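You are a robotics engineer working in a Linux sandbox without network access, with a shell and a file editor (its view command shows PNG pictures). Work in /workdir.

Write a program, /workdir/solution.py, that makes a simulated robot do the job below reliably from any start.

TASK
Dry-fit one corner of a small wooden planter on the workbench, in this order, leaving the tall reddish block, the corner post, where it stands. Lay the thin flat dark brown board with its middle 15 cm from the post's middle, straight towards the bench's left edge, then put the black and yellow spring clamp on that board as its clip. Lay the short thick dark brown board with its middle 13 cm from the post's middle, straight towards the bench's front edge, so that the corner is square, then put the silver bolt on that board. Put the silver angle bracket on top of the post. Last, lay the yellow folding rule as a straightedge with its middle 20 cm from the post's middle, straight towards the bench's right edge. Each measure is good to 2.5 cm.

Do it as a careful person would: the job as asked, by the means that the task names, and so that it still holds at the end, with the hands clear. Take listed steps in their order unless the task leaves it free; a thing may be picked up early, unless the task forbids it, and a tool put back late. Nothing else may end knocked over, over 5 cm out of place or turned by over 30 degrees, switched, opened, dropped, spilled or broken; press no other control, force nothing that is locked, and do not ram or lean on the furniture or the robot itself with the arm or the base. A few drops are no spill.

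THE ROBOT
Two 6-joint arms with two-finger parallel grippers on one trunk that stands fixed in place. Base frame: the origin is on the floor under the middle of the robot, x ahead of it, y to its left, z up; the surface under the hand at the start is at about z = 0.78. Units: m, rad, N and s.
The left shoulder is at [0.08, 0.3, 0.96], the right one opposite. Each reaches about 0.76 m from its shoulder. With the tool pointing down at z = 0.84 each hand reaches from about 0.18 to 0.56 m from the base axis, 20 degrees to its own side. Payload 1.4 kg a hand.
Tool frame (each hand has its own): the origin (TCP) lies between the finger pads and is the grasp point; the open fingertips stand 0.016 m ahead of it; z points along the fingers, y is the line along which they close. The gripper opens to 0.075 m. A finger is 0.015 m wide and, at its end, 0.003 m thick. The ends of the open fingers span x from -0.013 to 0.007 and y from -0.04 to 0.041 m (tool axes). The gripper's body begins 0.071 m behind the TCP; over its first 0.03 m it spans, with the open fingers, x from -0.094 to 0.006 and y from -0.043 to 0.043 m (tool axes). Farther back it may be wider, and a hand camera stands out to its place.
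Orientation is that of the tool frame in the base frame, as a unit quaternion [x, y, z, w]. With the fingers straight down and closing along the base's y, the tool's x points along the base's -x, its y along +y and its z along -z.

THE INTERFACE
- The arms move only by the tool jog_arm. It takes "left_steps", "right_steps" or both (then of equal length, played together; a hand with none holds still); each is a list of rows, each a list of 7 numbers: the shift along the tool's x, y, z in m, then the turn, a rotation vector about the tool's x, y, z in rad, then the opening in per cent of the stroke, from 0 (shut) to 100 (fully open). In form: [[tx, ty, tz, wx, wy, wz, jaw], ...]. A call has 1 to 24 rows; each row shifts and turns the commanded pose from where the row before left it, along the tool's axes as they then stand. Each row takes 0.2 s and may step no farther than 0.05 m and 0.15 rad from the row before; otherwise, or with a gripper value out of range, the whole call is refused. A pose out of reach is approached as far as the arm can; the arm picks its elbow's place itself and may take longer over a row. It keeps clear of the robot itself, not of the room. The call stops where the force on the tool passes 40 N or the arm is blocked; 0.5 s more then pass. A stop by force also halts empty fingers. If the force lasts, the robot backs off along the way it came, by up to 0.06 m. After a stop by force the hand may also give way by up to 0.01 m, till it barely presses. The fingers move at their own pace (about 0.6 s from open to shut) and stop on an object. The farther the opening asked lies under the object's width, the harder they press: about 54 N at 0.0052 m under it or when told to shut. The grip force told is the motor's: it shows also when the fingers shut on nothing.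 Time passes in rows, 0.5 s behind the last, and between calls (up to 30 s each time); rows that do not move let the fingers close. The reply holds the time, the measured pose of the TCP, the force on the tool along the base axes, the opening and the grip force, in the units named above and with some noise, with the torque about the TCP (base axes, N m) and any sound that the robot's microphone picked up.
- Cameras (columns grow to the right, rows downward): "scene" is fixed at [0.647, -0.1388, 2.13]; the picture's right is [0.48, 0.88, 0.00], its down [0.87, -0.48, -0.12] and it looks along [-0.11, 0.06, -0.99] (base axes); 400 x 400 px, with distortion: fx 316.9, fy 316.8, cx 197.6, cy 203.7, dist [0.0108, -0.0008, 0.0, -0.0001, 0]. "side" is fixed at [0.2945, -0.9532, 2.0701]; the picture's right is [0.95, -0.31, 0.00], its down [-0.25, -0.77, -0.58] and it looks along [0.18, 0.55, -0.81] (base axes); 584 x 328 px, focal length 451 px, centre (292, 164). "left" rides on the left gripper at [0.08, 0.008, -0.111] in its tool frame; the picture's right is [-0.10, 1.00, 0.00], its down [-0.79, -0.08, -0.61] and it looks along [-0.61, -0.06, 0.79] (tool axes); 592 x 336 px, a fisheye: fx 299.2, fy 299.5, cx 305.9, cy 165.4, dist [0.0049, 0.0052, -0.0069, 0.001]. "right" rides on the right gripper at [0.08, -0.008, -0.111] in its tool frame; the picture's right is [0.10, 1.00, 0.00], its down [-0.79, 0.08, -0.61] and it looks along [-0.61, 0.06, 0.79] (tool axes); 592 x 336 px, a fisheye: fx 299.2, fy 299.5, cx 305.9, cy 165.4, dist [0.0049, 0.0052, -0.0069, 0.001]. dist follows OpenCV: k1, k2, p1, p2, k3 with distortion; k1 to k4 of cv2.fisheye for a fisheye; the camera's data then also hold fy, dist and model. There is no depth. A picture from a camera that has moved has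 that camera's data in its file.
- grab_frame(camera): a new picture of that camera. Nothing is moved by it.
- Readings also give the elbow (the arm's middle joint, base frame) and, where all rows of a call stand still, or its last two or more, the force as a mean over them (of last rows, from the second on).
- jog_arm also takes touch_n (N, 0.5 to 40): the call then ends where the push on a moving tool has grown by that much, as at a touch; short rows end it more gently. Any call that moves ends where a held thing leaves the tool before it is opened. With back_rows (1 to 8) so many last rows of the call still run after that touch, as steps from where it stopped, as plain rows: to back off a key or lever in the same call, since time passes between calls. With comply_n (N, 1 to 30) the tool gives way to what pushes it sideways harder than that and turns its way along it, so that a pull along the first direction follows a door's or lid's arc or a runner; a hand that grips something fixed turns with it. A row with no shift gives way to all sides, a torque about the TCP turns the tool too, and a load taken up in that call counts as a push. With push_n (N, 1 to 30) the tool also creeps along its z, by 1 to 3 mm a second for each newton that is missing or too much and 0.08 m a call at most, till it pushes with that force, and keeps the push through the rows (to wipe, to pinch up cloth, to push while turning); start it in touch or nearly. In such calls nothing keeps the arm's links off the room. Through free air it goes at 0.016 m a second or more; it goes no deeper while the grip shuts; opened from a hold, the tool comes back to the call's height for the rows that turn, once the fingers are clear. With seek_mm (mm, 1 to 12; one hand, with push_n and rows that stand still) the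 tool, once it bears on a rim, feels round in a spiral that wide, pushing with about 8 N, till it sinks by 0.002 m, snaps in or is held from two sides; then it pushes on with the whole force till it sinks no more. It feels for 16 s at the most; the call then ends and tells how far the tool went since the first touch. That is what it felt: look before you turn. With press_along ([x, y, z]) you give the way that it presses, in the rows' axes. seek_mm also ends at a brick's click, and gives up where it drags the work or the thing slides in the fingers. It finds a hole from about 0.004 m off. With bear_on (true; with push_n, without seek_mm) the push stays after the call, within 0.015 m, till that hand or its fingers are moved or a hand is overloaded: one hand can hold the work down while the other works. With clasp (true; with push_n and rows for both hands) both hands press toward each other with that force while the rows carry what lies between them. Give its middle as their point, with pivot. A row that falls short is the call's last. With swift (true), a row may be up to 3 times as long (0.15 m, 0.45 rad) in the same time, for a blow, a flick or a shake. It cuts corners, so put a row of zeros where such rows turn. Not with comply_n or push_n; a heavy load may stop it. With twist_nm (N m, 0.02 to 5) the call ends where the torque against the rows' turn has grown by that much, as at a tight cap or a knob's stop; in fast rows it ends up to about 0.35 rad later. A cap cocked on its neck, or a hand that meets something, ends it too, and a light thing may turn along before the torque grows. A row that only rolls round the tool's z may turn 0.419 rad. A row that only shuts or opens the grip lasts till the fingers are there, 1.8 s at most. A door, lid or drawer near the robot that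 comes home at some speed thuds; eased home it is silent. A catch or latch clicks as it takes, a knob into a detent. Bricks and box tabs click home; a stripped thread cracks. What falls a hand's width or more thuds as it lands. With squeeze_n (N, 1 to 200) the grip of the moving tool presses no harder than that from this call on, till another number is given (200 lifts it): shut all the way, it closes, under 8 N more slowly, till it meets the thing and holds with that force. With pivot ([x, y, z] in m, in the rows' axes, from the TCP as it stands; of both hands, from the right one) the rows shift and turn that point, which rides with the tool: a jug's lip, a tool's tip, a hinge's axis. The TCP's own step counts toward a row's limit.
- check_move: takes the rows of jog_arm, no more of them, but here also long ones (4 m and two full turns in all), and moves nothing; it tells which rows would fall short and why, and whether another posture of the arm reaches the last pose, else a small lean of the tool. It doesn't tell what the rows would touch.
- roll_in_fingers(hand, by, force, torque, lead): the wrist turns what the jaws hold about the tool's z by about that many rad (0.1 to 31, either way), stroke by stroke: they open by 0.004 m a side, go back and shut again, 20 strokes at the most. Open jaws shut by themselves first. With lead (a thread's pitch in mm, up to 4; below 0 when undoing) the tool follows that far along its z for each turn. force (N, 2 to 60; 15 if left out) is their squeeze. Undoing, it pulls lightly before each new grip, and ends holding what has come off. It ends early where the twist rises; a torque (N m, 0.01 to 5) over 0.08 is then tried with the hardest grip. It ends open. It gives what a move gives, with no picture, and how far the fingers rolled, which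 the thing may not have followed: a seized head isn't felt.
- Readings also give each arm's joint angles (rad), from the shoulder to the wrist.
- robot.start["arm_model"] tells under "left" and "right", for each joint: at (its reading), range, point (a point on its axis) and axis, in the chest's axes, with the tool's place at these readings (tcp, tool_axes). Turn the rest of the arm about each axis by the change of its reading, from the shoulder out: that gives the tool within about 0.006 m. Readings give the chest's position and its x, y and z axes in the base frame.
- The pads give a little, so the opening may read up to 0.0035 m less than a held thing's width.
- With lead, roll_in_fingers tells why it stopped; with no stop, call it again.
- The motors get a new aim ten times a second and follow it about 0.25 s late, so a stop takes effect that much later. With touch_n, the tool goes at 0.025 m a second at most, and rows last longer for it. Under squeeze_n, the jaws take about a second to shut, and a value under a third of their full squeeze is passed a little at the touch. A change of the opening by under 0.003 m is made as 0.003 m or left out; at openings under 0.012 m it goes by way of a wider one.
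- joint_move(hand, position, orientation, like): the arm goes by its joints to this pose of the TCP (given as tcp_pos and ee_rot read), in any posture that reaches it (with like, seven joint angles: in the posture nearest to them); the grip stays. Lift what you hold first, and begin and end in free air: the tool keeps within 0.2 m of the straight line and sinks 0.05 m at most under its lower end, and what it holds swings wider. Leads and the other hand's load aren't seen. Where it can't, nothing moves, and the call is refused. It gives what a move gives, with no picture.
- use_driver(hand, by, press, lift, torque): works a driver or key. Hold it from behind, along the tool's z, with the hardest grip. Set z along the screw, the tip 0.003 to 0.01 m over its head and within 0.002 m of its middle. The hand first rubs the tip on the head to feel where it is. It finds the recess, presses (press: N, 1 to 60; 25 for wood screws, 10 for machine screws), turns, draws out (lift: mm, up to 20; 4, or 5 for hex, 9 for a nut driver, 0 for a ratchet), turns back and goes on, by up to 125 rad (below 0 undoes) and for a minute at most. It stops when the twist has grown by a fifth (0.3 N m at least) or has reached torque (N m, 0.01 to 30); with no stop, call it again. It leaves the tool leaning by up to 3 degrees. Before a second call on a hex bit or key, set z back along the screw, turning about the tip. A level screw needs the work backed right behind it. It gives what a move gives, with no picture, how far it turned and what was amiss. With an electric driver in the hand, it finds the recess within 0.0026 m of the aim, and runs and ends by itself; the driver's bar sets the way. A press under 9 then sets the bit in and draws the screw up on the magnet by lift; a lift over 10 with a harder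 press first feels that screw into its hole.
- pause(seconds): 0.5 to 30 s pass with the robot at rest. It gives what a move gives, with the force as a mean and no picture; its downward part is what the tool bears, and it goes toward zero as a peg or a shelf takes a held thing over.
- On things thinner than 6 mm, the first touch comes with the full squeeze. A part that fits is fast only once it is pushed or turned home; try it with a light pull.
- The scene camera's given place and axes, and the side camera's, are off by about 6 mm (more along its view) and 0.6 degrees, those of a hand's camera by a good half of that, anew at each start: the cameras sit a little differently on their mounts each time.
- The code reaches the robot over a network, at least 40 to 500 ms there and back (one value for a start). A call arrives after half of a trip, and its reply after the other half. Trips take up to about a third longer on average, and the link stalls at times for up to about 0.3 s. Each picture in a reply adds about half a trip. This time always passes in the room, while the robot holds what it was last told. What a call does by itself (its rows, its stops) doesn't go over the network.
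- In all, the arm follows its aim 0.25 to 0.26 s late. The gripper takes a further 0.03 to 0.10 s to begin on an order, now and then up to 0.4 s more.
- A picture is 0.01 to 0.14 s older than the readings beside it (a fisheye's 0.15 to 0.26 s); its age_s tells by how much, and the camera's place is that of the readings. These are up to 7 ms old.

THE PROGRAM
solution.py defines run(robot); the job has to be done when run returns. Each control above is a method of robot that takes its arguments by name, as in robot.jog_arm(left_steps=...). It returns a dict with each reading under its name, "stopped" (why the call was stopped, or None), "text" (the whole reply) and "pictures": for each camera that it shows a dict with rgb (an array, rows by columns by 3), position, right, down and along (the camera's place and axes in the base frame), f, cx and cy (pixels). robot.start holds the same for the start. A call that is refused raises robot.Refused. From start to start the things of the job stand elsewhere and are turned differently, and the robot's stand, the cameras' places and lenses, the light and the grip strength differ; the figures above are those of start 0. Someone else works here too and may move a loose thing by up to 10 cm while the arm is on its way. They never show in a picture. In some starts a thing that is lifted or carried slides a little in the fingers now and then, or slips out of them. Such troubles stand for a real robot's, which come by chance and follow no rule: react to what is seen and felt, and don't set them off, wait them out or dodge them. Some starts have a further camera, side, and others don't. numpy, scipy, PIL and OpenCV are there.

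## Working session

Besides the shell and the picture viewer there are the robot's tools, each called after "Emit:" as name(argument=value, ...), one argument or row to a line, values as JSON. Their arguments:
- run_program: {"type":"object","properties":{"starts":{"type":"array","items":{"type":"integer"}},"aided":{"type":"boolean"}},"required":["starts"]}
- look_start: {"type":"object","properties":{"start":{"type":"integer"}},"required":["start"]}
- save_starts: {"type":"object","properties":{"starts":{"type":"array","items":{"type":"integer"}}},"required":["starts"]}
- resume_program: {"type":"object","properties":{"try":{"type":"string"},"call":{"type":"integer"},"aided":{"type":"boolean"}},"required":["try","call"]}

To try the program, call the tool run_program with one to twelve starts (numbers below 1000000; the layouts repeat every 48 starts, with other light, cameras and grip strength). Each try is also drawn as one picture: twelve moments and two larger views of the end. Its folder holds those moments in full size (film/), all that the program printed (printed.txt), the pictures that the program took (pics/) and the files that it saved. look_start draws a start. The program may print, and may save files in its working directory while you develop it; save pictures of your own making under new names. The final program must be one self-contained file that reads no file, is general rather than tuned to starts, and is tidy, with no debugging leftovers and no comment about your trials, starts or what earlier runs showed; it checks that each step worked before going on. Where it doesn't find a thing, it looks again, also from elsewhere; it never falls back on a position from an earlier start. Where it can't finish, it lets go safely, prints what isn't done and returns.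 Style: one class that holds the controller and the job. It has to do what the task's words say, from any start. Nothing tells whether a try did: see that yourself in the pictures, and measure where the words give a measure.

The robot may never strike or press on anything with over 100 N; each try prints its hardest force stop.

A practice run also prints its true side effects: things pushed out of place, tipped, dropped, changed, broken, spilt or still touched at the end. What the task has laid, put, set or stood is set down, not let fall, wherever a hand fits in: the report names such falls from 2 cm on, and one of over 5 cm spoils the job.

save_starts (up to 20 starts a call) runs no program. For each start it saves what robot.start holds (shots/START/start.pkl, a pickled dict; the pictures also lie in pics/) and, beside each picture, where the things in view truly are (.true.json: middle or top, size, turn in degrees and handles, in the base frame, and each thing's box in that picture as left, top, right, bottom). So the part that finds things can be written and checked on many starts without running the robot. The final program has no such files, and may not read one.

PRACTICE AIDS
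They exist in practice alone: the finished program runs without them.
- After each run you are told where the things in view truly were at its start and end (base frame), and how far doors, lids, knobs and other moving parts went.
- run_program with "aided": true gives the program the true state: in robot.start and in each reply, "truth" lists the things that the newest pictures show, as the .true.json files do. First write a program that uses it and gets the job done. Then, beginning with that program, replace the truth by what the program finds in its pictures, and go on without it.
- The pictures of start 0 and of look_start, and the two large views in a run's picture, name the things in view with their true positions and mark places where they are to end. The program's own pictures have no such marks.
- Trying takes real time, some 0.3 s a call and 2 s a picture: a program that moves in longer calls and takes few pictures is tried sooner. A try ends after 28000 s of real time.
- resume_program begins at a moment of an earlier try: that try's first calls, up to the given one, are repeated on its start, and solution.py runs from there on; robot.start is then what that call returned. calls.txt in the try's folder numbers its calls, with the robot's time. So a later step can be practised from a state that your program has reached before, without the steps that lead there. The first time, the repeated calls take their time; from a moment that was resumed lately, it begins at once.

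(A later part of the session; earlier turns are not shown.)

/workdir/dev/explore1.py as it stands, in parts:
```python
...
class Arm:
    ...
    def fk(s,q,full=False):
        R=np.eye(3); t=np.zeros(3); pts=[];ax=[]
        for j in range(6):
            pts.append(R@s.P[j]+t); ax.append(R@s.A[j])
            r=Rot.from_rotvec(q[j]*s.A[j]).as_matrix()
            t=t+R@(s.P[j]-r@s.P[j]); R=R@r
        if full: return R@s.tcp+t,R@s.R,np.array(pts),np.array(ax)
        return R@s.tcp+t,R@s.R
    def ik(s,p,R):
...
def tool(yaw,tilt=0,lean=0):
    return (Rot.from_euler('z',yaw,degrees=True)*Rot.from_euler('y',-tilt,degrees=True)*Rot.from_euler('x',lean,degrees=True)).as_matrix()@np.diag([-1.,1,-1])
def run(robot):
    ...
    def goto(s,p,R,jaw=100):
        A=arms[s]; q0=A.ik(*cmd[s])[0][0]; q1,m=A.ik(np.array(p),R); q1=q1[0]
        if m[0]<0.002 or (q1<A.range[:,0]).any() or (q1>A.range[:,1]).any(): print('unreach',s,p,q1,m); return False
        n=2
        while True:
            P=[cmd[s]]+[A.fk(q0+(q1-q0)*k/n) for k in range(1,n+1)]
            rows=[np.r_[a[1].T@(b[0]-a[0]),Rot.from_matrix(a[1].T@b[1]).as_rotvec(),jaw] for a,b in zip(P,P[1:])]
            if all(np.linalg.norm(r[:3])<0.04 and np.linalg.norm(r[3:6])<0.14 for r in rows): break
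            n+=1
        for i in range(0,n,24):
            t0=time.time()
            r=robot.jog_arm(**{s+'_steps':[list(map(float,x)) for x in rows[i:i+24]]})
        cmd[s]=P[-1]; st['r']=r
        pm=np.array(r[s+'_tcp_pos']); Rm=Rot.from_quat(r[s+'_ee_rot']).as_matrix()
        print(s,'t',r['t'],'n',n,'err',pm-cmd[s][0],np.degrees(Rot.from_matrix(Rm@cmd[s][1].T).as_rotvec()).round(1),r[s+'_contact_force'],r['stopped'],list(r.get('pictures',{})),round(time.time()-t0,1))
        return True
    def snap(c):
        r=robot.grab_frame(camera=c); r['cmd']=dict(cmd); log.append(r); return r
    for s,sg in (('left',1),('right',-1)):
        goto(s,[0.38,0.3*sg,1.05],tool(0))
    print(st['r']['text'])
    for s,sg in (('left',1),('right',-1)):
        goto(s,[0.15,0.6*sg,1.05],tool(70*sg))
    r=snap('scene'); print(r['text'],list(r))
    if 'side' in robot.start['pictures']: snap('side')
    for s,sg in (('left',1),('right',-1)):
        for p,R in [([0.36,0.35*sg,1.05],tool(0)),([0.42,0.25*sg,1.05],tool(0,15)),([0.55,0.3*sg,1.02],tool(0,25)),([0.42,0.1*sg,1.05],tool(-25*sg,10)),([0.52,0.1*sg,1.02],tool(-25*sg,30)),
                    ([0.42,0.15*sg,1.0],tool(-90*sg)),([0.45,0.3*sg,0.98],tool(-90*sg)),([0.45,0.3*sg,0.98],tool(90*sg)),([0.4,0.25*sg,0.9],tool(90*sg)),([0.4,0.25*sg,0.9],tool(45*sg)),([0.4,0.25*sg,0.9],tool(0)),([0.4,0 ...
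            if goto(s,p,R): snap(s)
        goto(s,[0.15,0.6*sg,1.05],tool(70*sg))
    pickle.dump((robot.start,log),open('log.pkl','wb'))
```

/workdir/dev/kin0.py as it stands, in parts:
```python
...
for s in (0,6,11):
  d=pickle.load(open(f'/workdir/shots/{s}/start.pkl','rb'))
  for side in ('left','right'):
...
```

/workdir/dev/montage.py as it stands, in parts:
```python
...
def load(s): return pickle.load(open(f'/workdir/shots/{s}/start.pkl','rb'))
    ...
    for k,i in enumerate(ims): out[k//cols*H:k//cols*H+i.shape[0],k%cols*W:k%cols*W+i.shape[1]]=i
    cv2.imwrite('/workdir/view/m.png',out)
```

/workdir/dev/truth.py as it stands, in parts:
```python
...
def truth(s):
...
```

```bash
cd /workdir; ls runs/ runs/003_start0 runs/003_start0/pics | head -40; head -70 runs/003_start0/printed.txt | cut -c1-220; head -5 runs/003_start0/calls.txt | cut -c1-200
```

```text
runs/:
003_start0

runs/003_start0:
calls.txt
film
film.png
log.pkl
pics
printed.txt
solution.py

runs/003_start0/pics:
000_left.json
000_left.png
000_right.json
000_right.png
000_scene.json
000_scene.png
000_side.json
000_side.png
001_scene.json
001_scene.png
002_side.json
002_side.png
004_left.json
004_left.png
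006_left.json
006_left.png
009_left.json
009_left.png
012_left.json
012_left.png
015_left.json
015_left.png
017_left.json
017_left.png
019_left.json
019_left.png
022_left.json
unreach left [0.38, 0.3, 1.05] [-0.0003  0.4223  1.0255  1.6938  1.5708 -0.0003] [0.0393]
unreach right [0.38, -0.3, 1.05] [0.0003 0.4223 1.0255 1.6938 1.5708 0.0003] [0.0393]
t: 0.0
left_tcp_pos: [0.3968, 0.3007, 0.8854]
left_ee_rot: [0.003, 1.0, 0.003, 0.0]
left_contact_force: [0.5, 0.1, -0.5]
left_torque: [-0.02, -0.05, 0.03]
left_grip_width: 0.075
left_grip_force: 0.1
left_joint angles: [0.002, 0.464, 0.0, 1.628, 1.047, 1.576, -0.003]
left_elbow: [0.1979, 0.3, 1.196]
right_tcp_pos: [0.3966, -0.3025, 0.8845]
right_ee_rot: [0.0, 1.0, -0.003, -0.001]
right_contact_force: [0.4, -0.1, -1.0]
right_torque: [0.01, 0.0, -0.01]
right_grip_width: 0.075
right_grip_force: 0.0
right_joint angles: [-0.005, 0.468, 0.0, 1.628, 1.047, 1.576, -0.003]
right_elbow: [0.1989, -0.3011, 1.1959]
chest position: [-0.0, -0.0001, 0.9598]
chest axes: [[1.0, 0.0, 0.0], [0.0, 1.0, 0.0], [0.0, 0.0, 1.0]]
unreach left [0.15, 0.6, 1.05] [-1.2723  0.3892  1.0733  1.6791  1.5708 -0.0506] [0.0441]
unreach right [0.15, -0.6, 1.05] [-1.2722  0.3882  1.0746  1.6787  1.5708 -0.0504] [0.0443]
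taken ['stopped', 'text', 'taken', 'truth', 'pictures', 'cmd']
unreach left [0.36, 0.35, 1.05] [-0.1446  0.344   1.1364  1.6612  1.5708 -0.1446] [0.0509]
left t 2.8 n 5 err [ 0.0015  0.0001 -0.0058] [-0.3  1.1 -0. ] [-3.1, 1.8, -3.9] None [] 1.4
left t 5.1 n 4 err [-0.0033 -0.0008  0.0032] [0.1 0.  0.2] [-11.7, -0.2, -6.7] None [] 1.3
unreach left [0.42, 0.1, 1.05] [0.5045 0.8663 0.2402 1.861  1.5826 0.0671] [-0.0001]
left t 7.8 n 6 err [ 0.001   0.0006 -0.0053] [0.2 0.8 0.4] [10.9, -4.3, 4.6] None [] 1.6
unreach left [0.42, 0.15, 1.0] [ 0.4941  0.5753  1.0001  1.5663  1.5708 -1.0767] [0.0368]
left t 11.3 n 10 err [ 0.0022 -0.0015 -0.003 ] [ 0.1  0.2 -0. ] [1.1, -0.5, 0.3] None [] 2.1
left t 17.2 n 23 err [ 0.0007 -0.0015 -0.0034] [ 0.   0.5 -0.3] [4.7, 0.1, 0.8] None [] 3.7
left t 19.2 n 3 err [ 0.0017 -0.0009 -0.0004] [-0.2  0.3  0. ] [7.6, 0.0, 0.9] None [] 1.1
left t 21.8 n 6 err [-0.0005  0.0005  0.0021] [ 0.1 -0.2  0.5] [-5.8, 1.1, -2.1] None [] 1.4
left t 24.4 n 6 err [-0.0007  0.0009  0.0022] [-0.1 -0.5  0.6] [-1.3, 0.9, 0.8] None [] 1.5
left t 27.0 n 6 err [ 0.0012  0.0013 -0.0021] [0.  0.4 0.6] [4.6, -1.2, 0.2] None [] 1.4
left t 29.6 n 6 err [ 0.0005  0.0011 -0.0027] [0.2 0.8 0.4] [4.3, -1.4, 0.2] None [] 1.4
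left t 33.6 n 12 err [ 0.0006 -0.0011  0.0013] [-0.2 -0.6 -0.5] [4.7, -2.2, 2.7] None [] 2.3
left t 36.5 n 7 err [-0.0028 -0.002   0.0026] [-0.4  0.3 -0.2] [-1.6, 0.3, 0.0] None [] 1.6
unreach left [0.3, 0.15, 1.0] [0.4316 0.4063 1.3303 1.6437 1.4623 0.4185] [0.0748]
unreach left [0.15, 0.6, 1.05] [-1.2723  0.3892  1.0733  1.6791  1.5708 -0.0506] [0.0441]
unreach right [0.36, -0.35, 1.05] [-0.1441  0.3439  1.1365  1.6611  1.5708 -0.1441] [0.051]
right t 38.8 n 5 err [ 0.0014 -0.0012 -0.006 ] [0.2 0.9 0.3] [-2.7, -1.2, -4.1] None [] 1.2
right t 41.0 n 4 err [-0.0046  0.0005  0.0037] [-0.2  0.6 -0.2] [-10.1, 0.3, -5.9] None [] 1.1
unreach right [0.42, -0.1, 1.05] [0.5049 0.8664 0.2402 1.8609 1.5827 0.0675] [-0.0001]
right t 43.6 n 6 err [ 0.0018 -0.0011 -0.0057] [-0.3  0.7 -0.3] [-3.8, -1.2, -3.0] None [] 1.3
unreach right [0.42, -0.15, 1.0] [ 0.4945  0.5758  0.9993  1.5666  1.5708 -1.0763] [0.0367]
right t 47.0 n 10 err [ 0.0014  0.0021 -0.0028] [ 0.2  0.  -0.2] [8.6, 1.2, 2.0] None [] 1.8
right t 53.0 n 23 err [-0.0001  0.0015 -0.0026] [0.2 0.5 0.2] [-0.5, 0.1, -0.2] None [] 3.4
right t 55.1 n 3 err [ 0.0018  0.0005 -0.0027] [ 0.2  0.4 -0.1] [6.1, 0.6, 1.2] None [] 1.0
right t 57.8 n 6 err [ 0.0001 -0.0012  0.0016] [-0.1 -0.2 -0.5] [0.0, 0.0, -1.2] None [] 1.4
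right t 60.4 n 6 err [ 0.0005 -0.0016  0.0015] [ 0.1 -0.3 -0.6] [1.7, 0.5, 0.1] None [] 1.4
right t 63.1 n 6 err [ 0.0018 -0.0005 -0.0032] [ 0.   0.3 -0.4] [7.6, 1.7, -0.2] None [] 1.5
right t 65.7 n 6 err [ 0.0007 -0.0001 -0.0025] [-0.2  0.3 -0.6] [4.0, 0.7, -0.7] None [] 1.4
right t 69.4 n 12 err [-0.0013  0.0003  0.0007] [ 0.1 -0.1  0.3] [-10.3, -0.6, -4.7] None [] 2.1
right t 72.2 n 7 err [-0.003   0.0019  0.0028] [0.5 0.2 0.1] [-11.7, -0.4, -3.6] None [] 1.5
unreach right [0.3, -0.15, 1.0] [0.4321 0.4066 1.3299 1.6438 1.4622 0.419 ] [0.0747]
unreach right [0.15, -0.6, 1.05] [-1.2722  0.3882  1.0746  1.6787  1.5708 -0.0504] [0.0443]
1 0.2 s grab_frame
2 0.8 s grab_frame
3 2.8 s jog_arm
4 3.1 s grab_frame
5 5.1 s jog_arm
```

View /workdir/runs/003_start0/film.png

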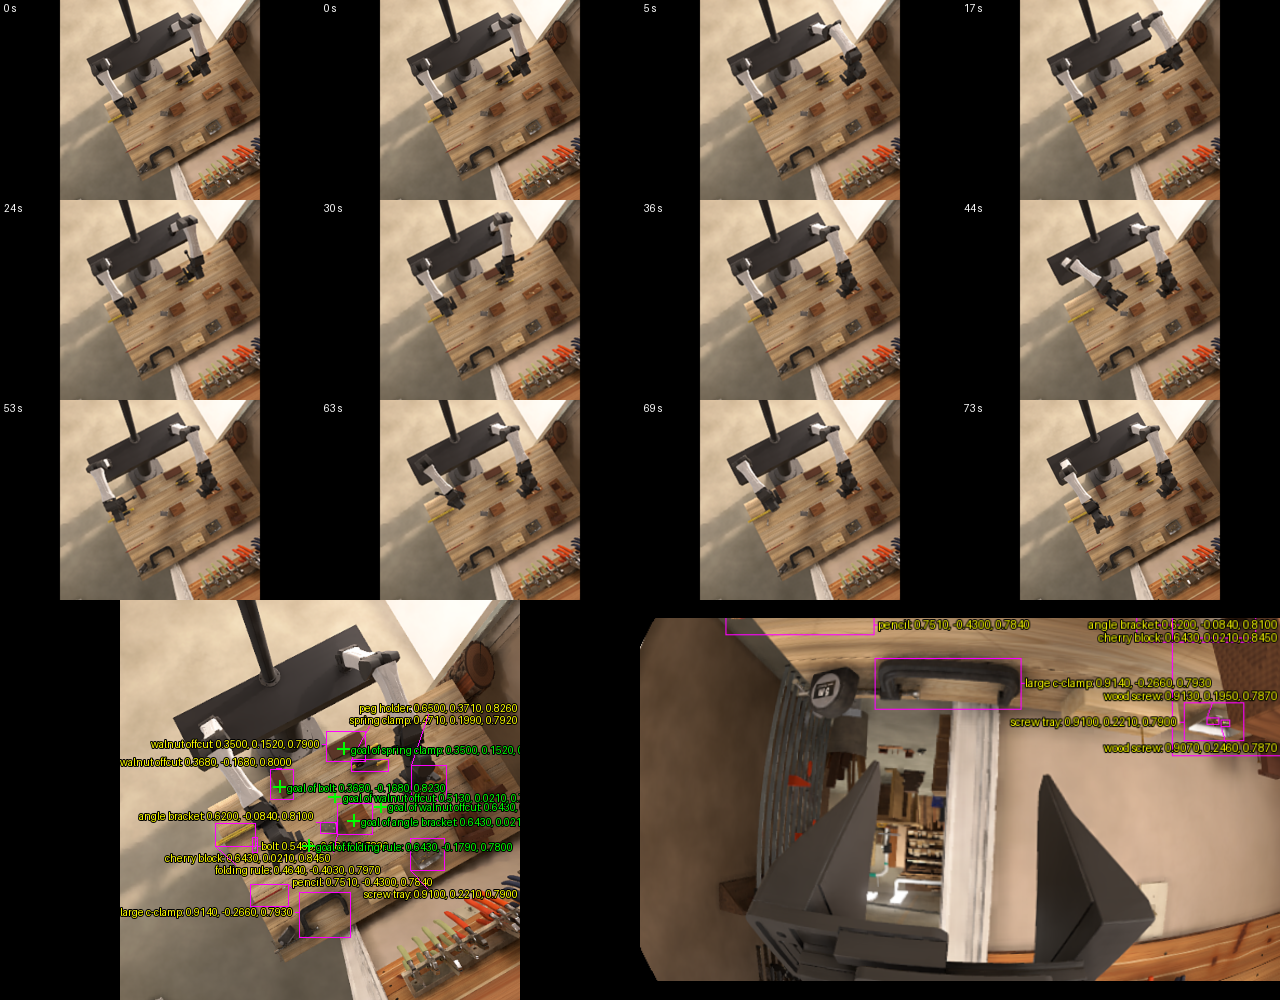

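```bash
cd /workdir; cat > dev/cam.py <<'EOF'
import numpy as np, cv2
from scipy.spatial.transform import Rotation as Rot
class Cam:
    def __init__(s,p):
        s.rgb=p['rgb']; s.o=np.array(p['position'],float); R=np.c_[p['right'],p['down'],p['along']]
        u,_,v=np.linalg.svd(R); s.R=u@v
        s.f=np.array([p['f'],p.get('fy',p['f'])]); s.c=np.array([p['cx'],p['cy']]); s.k=np.array(p.get('dist',np.zeros(5))); s.fish=p.get('model')=='fisheye'
    def px(s,P):
        c=(np.asarray(P)-s.o)@s.R; x,y,z=c[...,0],c[...,1],c[...,2]; k=s.k
        if s.fish:
            r=np.hypot(x,y)+1e-12; t=np.arctan2(r,z); t2=t*t
            g=t*(1+t2*(k[0]+t2*(k[1]+t2*(k[2]+t2*k[3]))))/r
        else:
            r2=(x*x+y*y)/z**2; g=(1+r2*(k[0]+r2*k[1]))/z
        return np.stack([x*g,y*g],-1)*s.f+s.c
    def ray(s,uv):
        m=(np.asarray(uv,float)-s.c)/s.f; d=np.linalg.norm(m,axis=-1,keepdims=True)+1e-12; k=s.k; t=d.copy()
        for _ in range(5):
            t2=t*t
            t=d/(1+t2*(k[0]+t2*(k[1]+t2*(k[2]+t2*k[3])))) if s.fish else d/(1+t2*(k[0]+t2*k[1]))
        v=np.concatenate([m/d*np.sin(t),np.cos(t)],-1) if s.fish else np.concatenate([m/d*t,np.ones_like(t)],-1)
        return v@s.R.T
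    def hit(s,uv,z):
        r=s.ray(uv); return s.o+r*((z-s.o[2])/r[...,2:3])
def boxedges(t):
    R=Rot.from_euler('z',t['yaw'],degrees=True).as_matrix(); h=np.array(t['size'])/2; E=[]
    for a in range(3):
        b,c=[i for i in range(3) if i!=a]
        for sb in (-1,1):
            for sc in (-1,1):
                p=np.zeros((12,3)); p[:,a]=np.linspace(-h[a],h[a],12); p[:,b]=sb*h[b]; p[:,c]=sc*h[c]
                E.append(p@R.T+t['centre'])
    return E
def grid(ims,cols):
    H=max(i.shape[0] for i in ims); W=max(i.shape[1] for i in ims); rows=(len(ims)+cols-1)//cols
    out=np.zeros((rows*H,cols*W,3),np.uint8)
    for k,i in enumerate(ims): out[k//cols*H:k//cols*H+i.shape[0],k%cols*W:k%cols*W+i.shape[1]]=i
    return out
EOF
cat > dev/ov1.py <<'EOF'
import pickle,sys
from cam import *; from truth import truth
st,log=pickle.load(open('/workdir/runs/003_start0/log.pkl','rb'))
T=truth(0); ims=[]
for i,r in enumerate(log):
    (n,p),=r['pictures'].items()
    if i not in (2,4,5,6,7,9,11,13,15,16,17,22): continue
    c=Cam(p); im=c.rgb[:,:,::-1].copy()
    for k,t in T.items():
        if 'size' in t and 'centre' in t:
            for e in boxedges(t):
                if (((e-c.o)@c.R)[:,2]>0.01).all(): cv2.polylines(im,[np.int32(c.px(e)*16)],False,(0,255,0),1,cv2.LINE_AA,4)
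    cv2.putText(im,f'{i} {n}',(5,20),0,0.6,(0,255,255),2); ims.append(im)
cv2.imwrite('/workdir/view/m.png',grid(ims,3))
EOF
cd dev; python3 ov1.py
```

```text
(no output)
```

View /workdir/view/m.png

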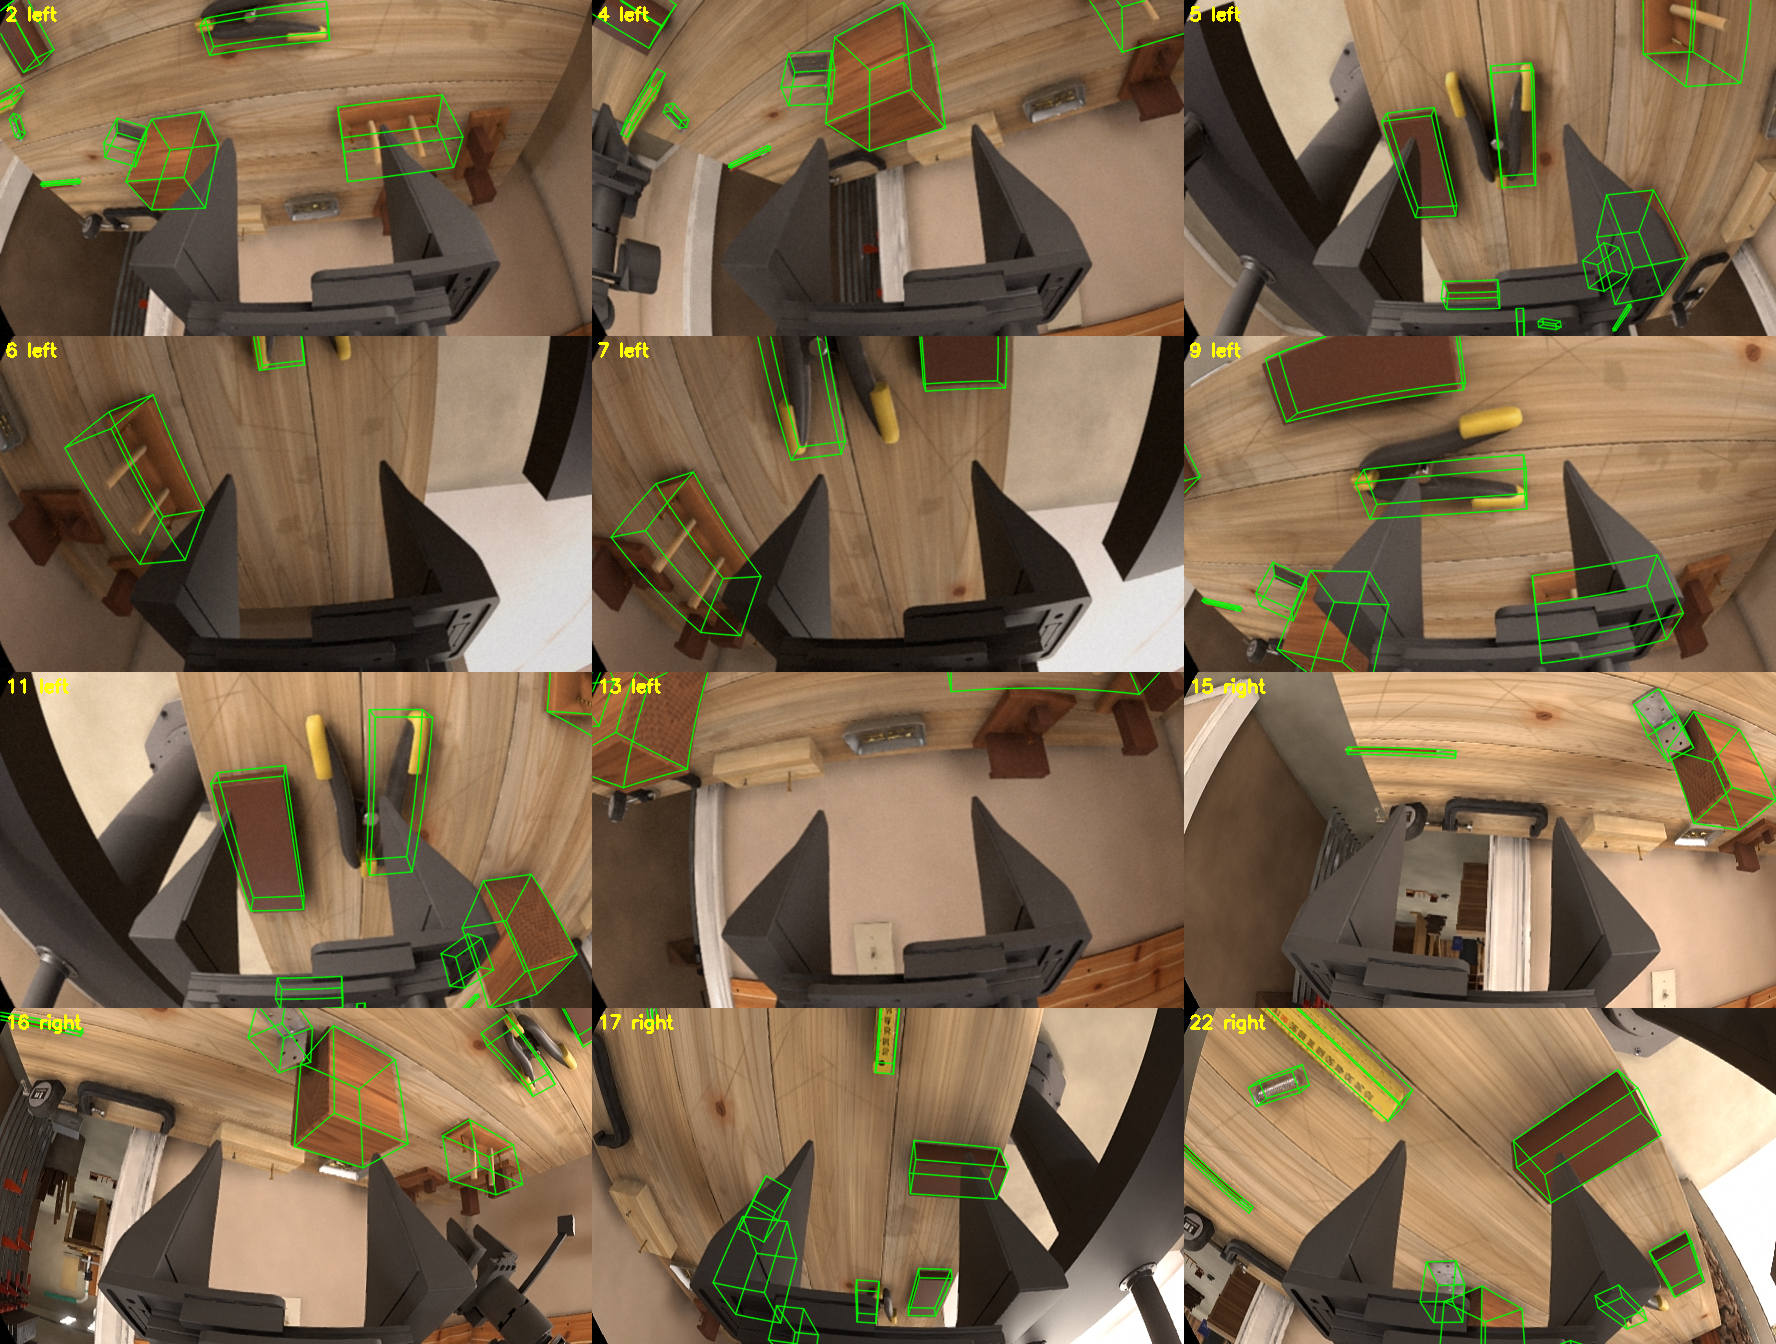

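```bash
cd /workdir/dev; cat > ov2.py <<'EOF'
import pickle,sys
from cam import *; from truth import truth
ims=[]
for s in [1,3,6,7,10,11,14,20,22,29,30,33]:
    st=pickle.load(open(f'/workdir/shots/{s}/start.pkl','rb')); T=truth(s)
    n='right' if s%2 else 'left'
    c=Cam(st['pictures'][n]); im=c.rgb[:,:,::-1].copy()
    for k,t in T.items():
        if 'size' in t and 'centre' in t:
            for e in boxedges(t):
                if (((e-c.o)@c.R)[:,2]>0.01).all(): cv2.polylines(im,[np.int32(c.px(e)*16)],False,(0,255,0),1,cv2.LINE_AA,4)
    p=np.array(st[n+'_tcp_pos']); R=Rot.from_quat(st[n+'_ee_rot']).as_matrix()
    for sg in (-1,1): cv2.circle(im,tuple(np.int32(c.px(p+R@[0,sg*0.0385,0.016]))),3,(0,0,255),1)
    cv2.putText(im,f'{s} {n}',(5,20),0,0.6,(0,255,255),2); ims.append(im)
cv2.imwrite('/workdir/view/m.png',grid(ims,3))
EOF
python3 ov2.py
```

```text
(no output)
```

View /workdir/view/m.png

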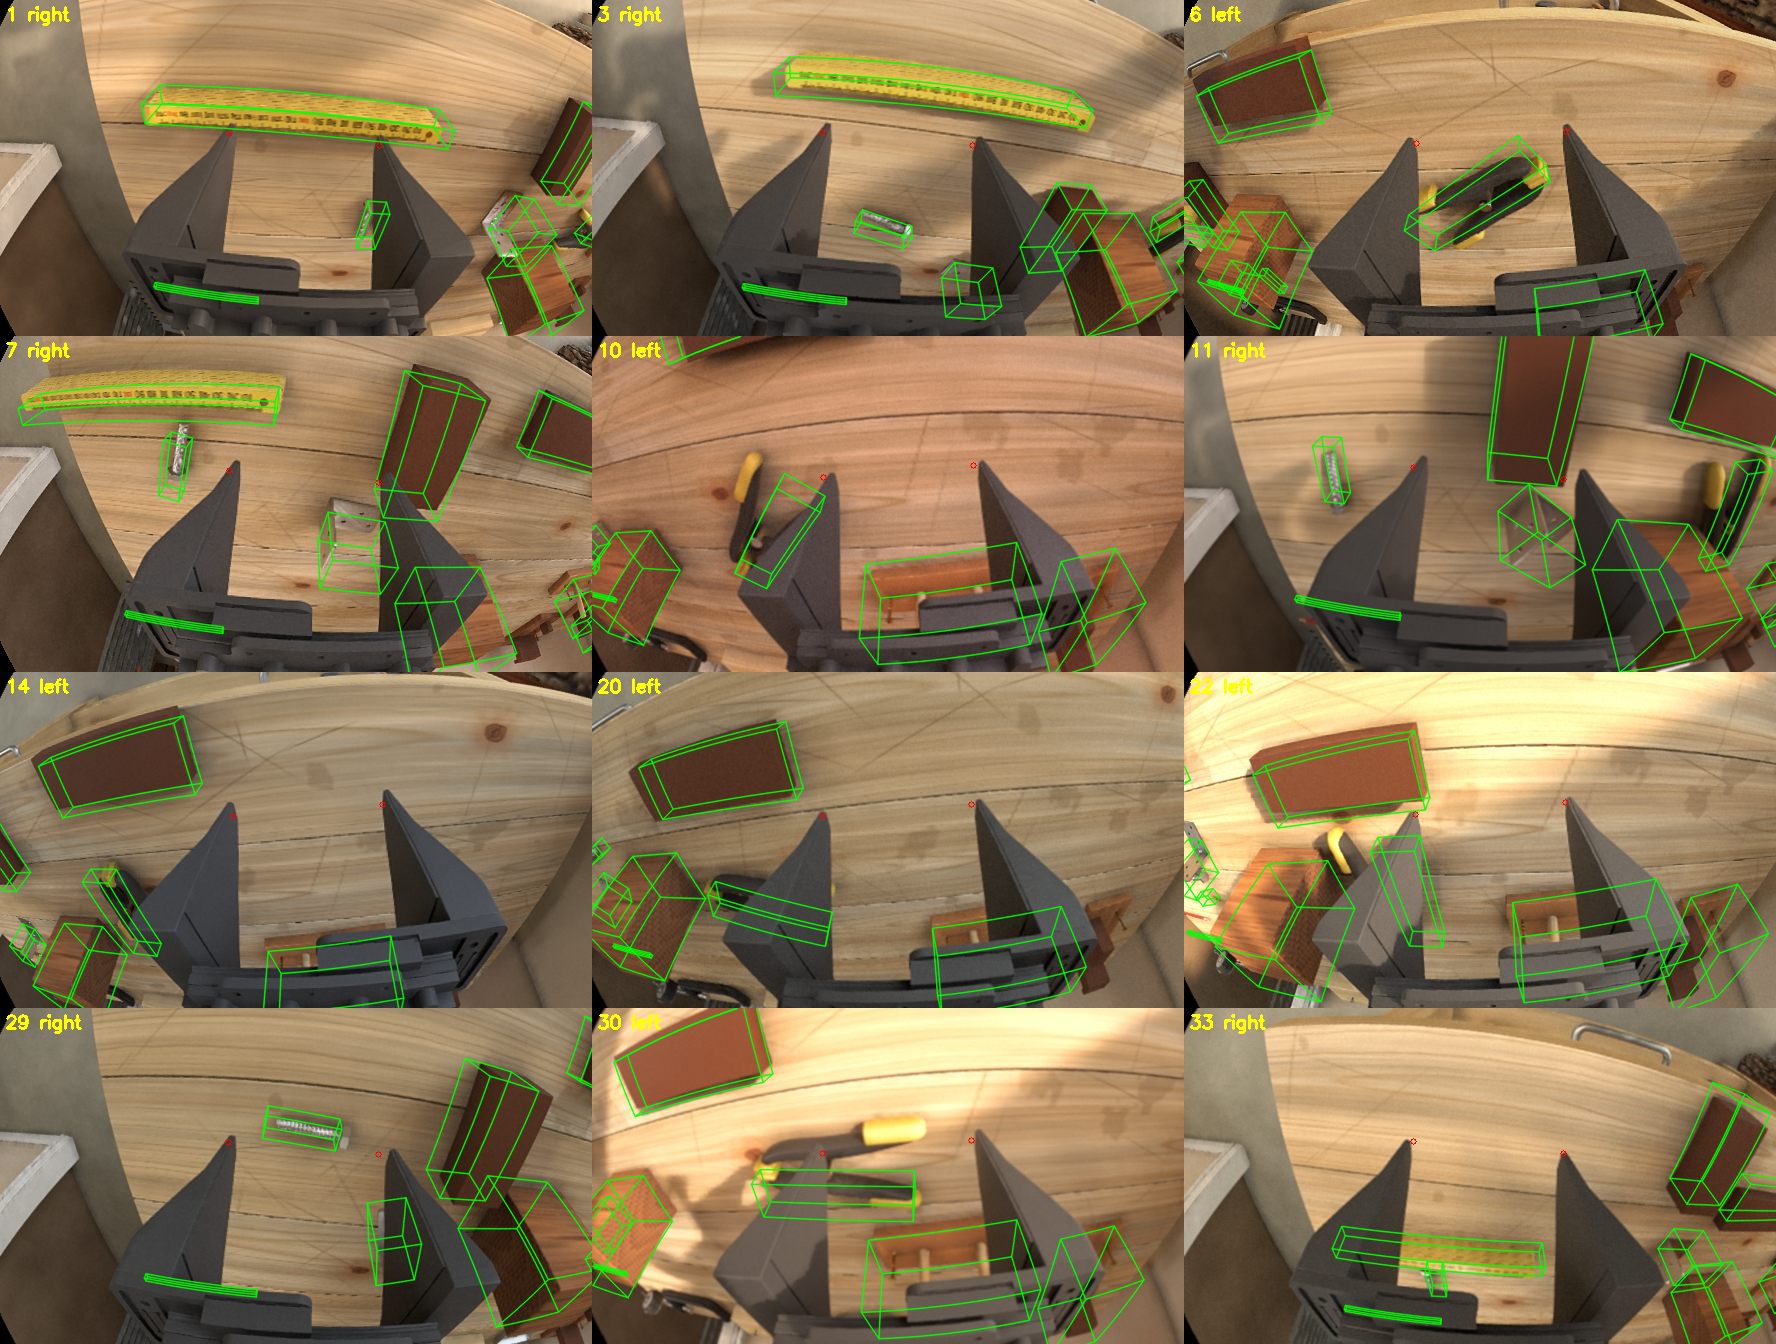

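```bash
cd /workdir; python3 - <<'EOF'
s=open('dev/explore1.py').read()
i=s.index("    for s,sg in (('left',1),('right',-1)):\n        goto(s,[0.38")
s=s[:i]+'''    for s,sg in (('left',1),('right',-1)):
        goto(s,[0.42,0.3*sg,0.99],tool(0,10))
    park=lambda s,sg: goto(s,[0.25,0.62*sg,1.0],tool(60*sg,10))
    for s,sg in (('left',1),('right',-1)): park(s,sg)
    snap('scene'); snap('scene')
    if 'side' in robot.start['pictures']: snap('side')
    rng=np.random.default_rng(1)
    for s,sg in (('left',1),('right',-1)):
        A=arms[s]; n=0
        while n<32:
            p=np.array([rng.uniform(0.25,0.62),sg*rng.uniform(-0.05,0.42),rng.uniform(0.955,1.02)])
            tilt=rng.uniform(-25,40); R=tool(rng.uniform(-115,115),tilt,rng.normal(0,8))
            q,m=A.ik(p,R); q=q[0]
            if m[0]<0.004 or (q<A.range[:,0]+.05).any() or (q>A.range[:,1]-.05).any(): continue
            c=p+R@[0.08,0,-0.111]; v=R@[-0.35,0,0.94]; h=c+v*(0.78-c[2])/v[2]
            if not(v[2]<-0.4 and 0.38<h[0]<0.8 and -0.4<h[1]<0.4 and c[0]>0.25): continue
            q0=A.ik(*cmd[s])[0][0]
            if min(A.fk(q0+(q-q0)*k/10)[0][2] for k in range(11))<0.945: continue
            goto(s,p,R); n+=1
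            r=robot.pause(seconds=0.5); x=snap(s); x['read']={k:v for k,v in r.items() if k!='truth'}
        goto(s,[0.42,0.3*sg,0.99],tool(0,10))
        park(s,sg)
    pickle.dump((robot.start,log),open('log.pkl','wb'))
'''
s=s.replace("        print(s,'t',r['t']","        if r['stopped']: print(s,'t',r['t']")
open('solution.py','w').write(s); open('dev/explore2.py','w').write(s)
EOF
```

```text
(no output)
```

Emit:
run_program(
  starts=[7,3,22],
  aided=true,
)

```text
start 7: the program ran to its end; ended at 274 s after 203 calls; force stops 0; side effects: none; picture: runs/004_start7/film.png
truly, at the start (base frame, m): walnut offcut middle [0.37, -0.014, 0.79], turned -90.0 degrees; workbench top top [0.66, 0.06, 0.78], turned -90.0 degrees; spring clamp middle [0.384, 0.187, 0.792], turned 65.0 degrees; walnut offcut middle [0.411, -0.204, 0.8], turned 0.0 degrees; bolt middle [0.454, -0.408, 0.789], turned 165.0 degrees; angle bracket middle [0.521, -0.24, 0.81], turned 83.0 degrees; cherry block middle [0.614, -0.098, 0.845], turned -90.0 degrees; folding rule middle [0.39, -0.438, 0.797], turned -90.0 degrees; peg holder middle [0.65, 0.319, 0.826], turned -85.0 degrees; wood screw middle [0.656, 0.251, 0.809], turned -48.0 degrees; wood screw middle [0.644, 0.387, 0.809], turned -85.0 degrees; left bench drawer middle [0.525, 0.322, 0.645], slid to 0.0 (shut 0.0, open 0.36); right bench drawer middle [0.525, -0.203, 0.645], slid to 0.0 (shut 0.0, open 0.36); wood screw middle [0.679, 0.535, 0.809], turned -47.0 degrees; pencil middle [0.751, -0.48, 0.784], turned -90.0 degrees; clamp holder middle [0.75, 0.524, 0.825], turned -84.0 degrees
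truly, at the end (base frame, m): walnut offcut middle [0.37, -0.014, 0.79], turned -90.0 degrees; workbench top top [0.66, 0.06, 0.78], turned -90.0 degrees; spring clamp middle [0.384, 0.187, 0.792], turned 65.0 degrees; walnut offcut middle [0.411, -0.204, 0.8], turned 0.0 degrees; bolt middle [0.454, -0.408, 0.789], turned 165.0 degrees; angle bracket middle [0.521, -0.24, 0.81], turned 83.0 degrees; cherry block middle [0.614, -0.098, 0.845], turned -90.0 degrees; folding rule middle [0.39, -0.438, 0.797], turned -90.0 degrees
truly, parts that move: left bench drawer slides from 0 (shut) to 360 (open) mm: 0 at the start, 0 to 0 on the way, 0 at the end; right bench drawer slides from 0 (shut) to 360 (open) mm: 0 at the start, 0 to 0 on the way, 0 at the end; clamp pad slides from -18 (shut) to 120 (open) mm: -0 at the start, -0 to -0 on the way, -0 at the end

start 3: the program ran to its end; ended at 301 s after 203 calls; force stops 0; side effects: none; picture: runs/004_start3/film.png
truly, at the start (base frame, m): walnut offcut middle [0.36, 0.252, 0.79], turned -90.0 degrees; workbench top top [0.66, 0.11, 0.78], turned -90.0 degrees; spring clamp middle [0.512, 0.174, 0.792], turned 127.0 degrees; walnut offcut middle [0.543, -0.096, 0.8], turned 0.0 degrees; bolt middle [0.562, -0.298, 0.789], turned -111.0 degrees; angle bracket middle [0.658, -0.177, 0.81], turned -103.0 degrees; cherry block middle [0.573, -0.006, 0.845], turned -90.0 degrees; folding rule middle [0.395, -0.266, 0.797], turned -90.0 degrees; wood screw middle [0.656, 0.376, 0.809], turned -48.0 degrees; left bench drawer middle [0.525, 0.372, 0.645], slid to 0.0 (shut 0.0, open 0.36); peg holder middle [0.65, 0.444, 0.826], turned -85.0 degrees; right bench drawer middle [0.525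, -0.153, 0.645], slid to 0.0 (shut 0.0, open 0.36); wood screw middle [0.644, 0.512, 0.809], turned -85.0 degrees; pencil middle [0.751, -0.43, 0.784], turned -90.0 degrees
truly, at the end (base frame, m): walnut offcut middle [0.36, 0.252, 0.79], turned -90.0 degrees; workbench top top [0.66, 0.11, 0.78], turned -90.0 degrees; spring clamp middle [0.512, 0.174, 0.792], turned 127.0 degrees; walnut offcut middle [0.543, -0.096, 0.8], turned 0.0 degrees; bolt middle [0.562, -0.298, 0.789], turned -111.0 degrees; angle bracket middle [0.658, -0.177, 0.81], turned -103.0 degrees; cherry block middle [0.573, -0.006, 0.845], turned -90.0 degrees; folding rule middle [0.395, -0.266, 0.797], turned -90.0 degrees
truly, parts that move: left bench drawer slides from 0 (shut) to 360 (open) mm: 0 at the start, 0 to 0 on the way, 0 at the end; right bench drawer slides from 0 (shut) to 360 (open) mm: 0 at the start, 0 to 0 on the way, 0 at the end; clamp pad slides from -18 (shut) to 120 (open) mm: -0 at the start, -0 to -0 on the way, -0 at the end

start 22: the program ran to its end; ended at 299 s after 203 calls; force stops 0; side effects: none; picture: runs/004_start22/film.png
truly, at the start (base frame, m): walnut offcut middle [0.402, 0.16, 0.79], turned -90.0 degrees; workbench top top [0.61, 0.11, 0.78], turned -90.0 degrees; spring clamp middle [0.545, 0.196, 0.792], turned -3.0 degrees; walnut offcut middle [0.302, -0.09, 0.8], turned 0.0 degrees; bolt middle [0.553, -0.212, 0.789], turned -81.0 degrees; angle bracket middle [0.471, -0.143, 0.81], turned 170.0 degrees; cherry block middle [0.533, 0.055, 0.845], turned -90.0 degrees; folding rule middle [0.268, -0.407, 0.797], turned -90.0 degrees; wood screw middle [0.606, 0.322, 0.809], turned -48.0 degrees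; peg holder middle [0.6, 0.39, 0.826], turned -85.0 degrees; pencil middle [0.701, -0.43, 0.784], turned -90.0 degrees; wood screw middle [0.629, 0.606, 0.809], turned -47.0 degrees; clamp holder middle [0.7, 0.595, 0.825], turned -84.0 degrees
truly, at the end (base frame, m): walnut offcut middle [0.402, 0.16, 0.79], turned -90.0 degrees; workbench top top [0.61, 0.11, 0.78], turned -90.0 degrees; spring clamp middle [0.545, 0.196, 0.792], turned -3.0 degrees; walnut offcut middle [0.302, -0.09, 0.8], turned 0.0 degrees; bolt middle [0.553, -0.212, 0.789], turned -81.0 degrees; angle bracket middle [0.471, -0.143, 0.81], turned 170.0 degrees; cherry block middle [0.533, 0.055, 0.845], turned -90.0 degrees; folding rule middle [0.268, -0.407, 0.797], turned -90.0 degrees
truly, parts that move: left bench drawer slides from 0 (shut) to 360 (open) mm: 0 at the start, 0 to 0 on the way, 0 at the end; clamp pad slides from -18 (shut) to 120 (open) mm: -0 at the start, -0 to -0 on the way, -0 at the end; clamp screw turns from 0 (shut) to 360 (open) degrees: -0 at the start, -0 to -0 on the way, -0 at the end; right bench drawer slides from 0 (shut) to 360 (open) mm: 0 at the start, 0 to 0 on the way, 0 at the end
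```

```bash
ls /workdir/runs; du -sh /workdir/runs; df -h /workdir
```

```text
003_start0
004_start22
004_start3
004_start7
218M	/workdir/runs
Filesystem      Size  Used Avail Use% Mounted on
/dev/vda        252G  1.7G   80G   3% /
```

```bash
cd /workdir
cd dev; cat > or1.py <<'EOF'
import pickle,sys
from cam import *
st,log=pickle.load(open('/workdir/runs/004_start7/log.pkl','rb'))
def ortho(c,res=0.002,x0=0.22,x1=1.02,y0=-0.6,y1=0.6):
    X,Y=np.meshgrid(np.arange(x1,x0,-res),np.arange(y1,y0,-res),indexing='ij')
    uv=c.px(np.dstack([X,Y,X*0+0.78])).astype(np.float32)
    return cv2.remap(c.rgb[:,:,::-1],uv[...,0],uv[...,1],cv2.INTER_CUBIC)
ims=[ortho(Cam(list(log[i]['pictures'].values())[0])) for i in (0,2,3,5,8,12,40,45,50)]
cv2.imwrite('/workdir/view/m.png',grid(ims,3))
EOF
python3 or1.py
```

```text
(no output)
```

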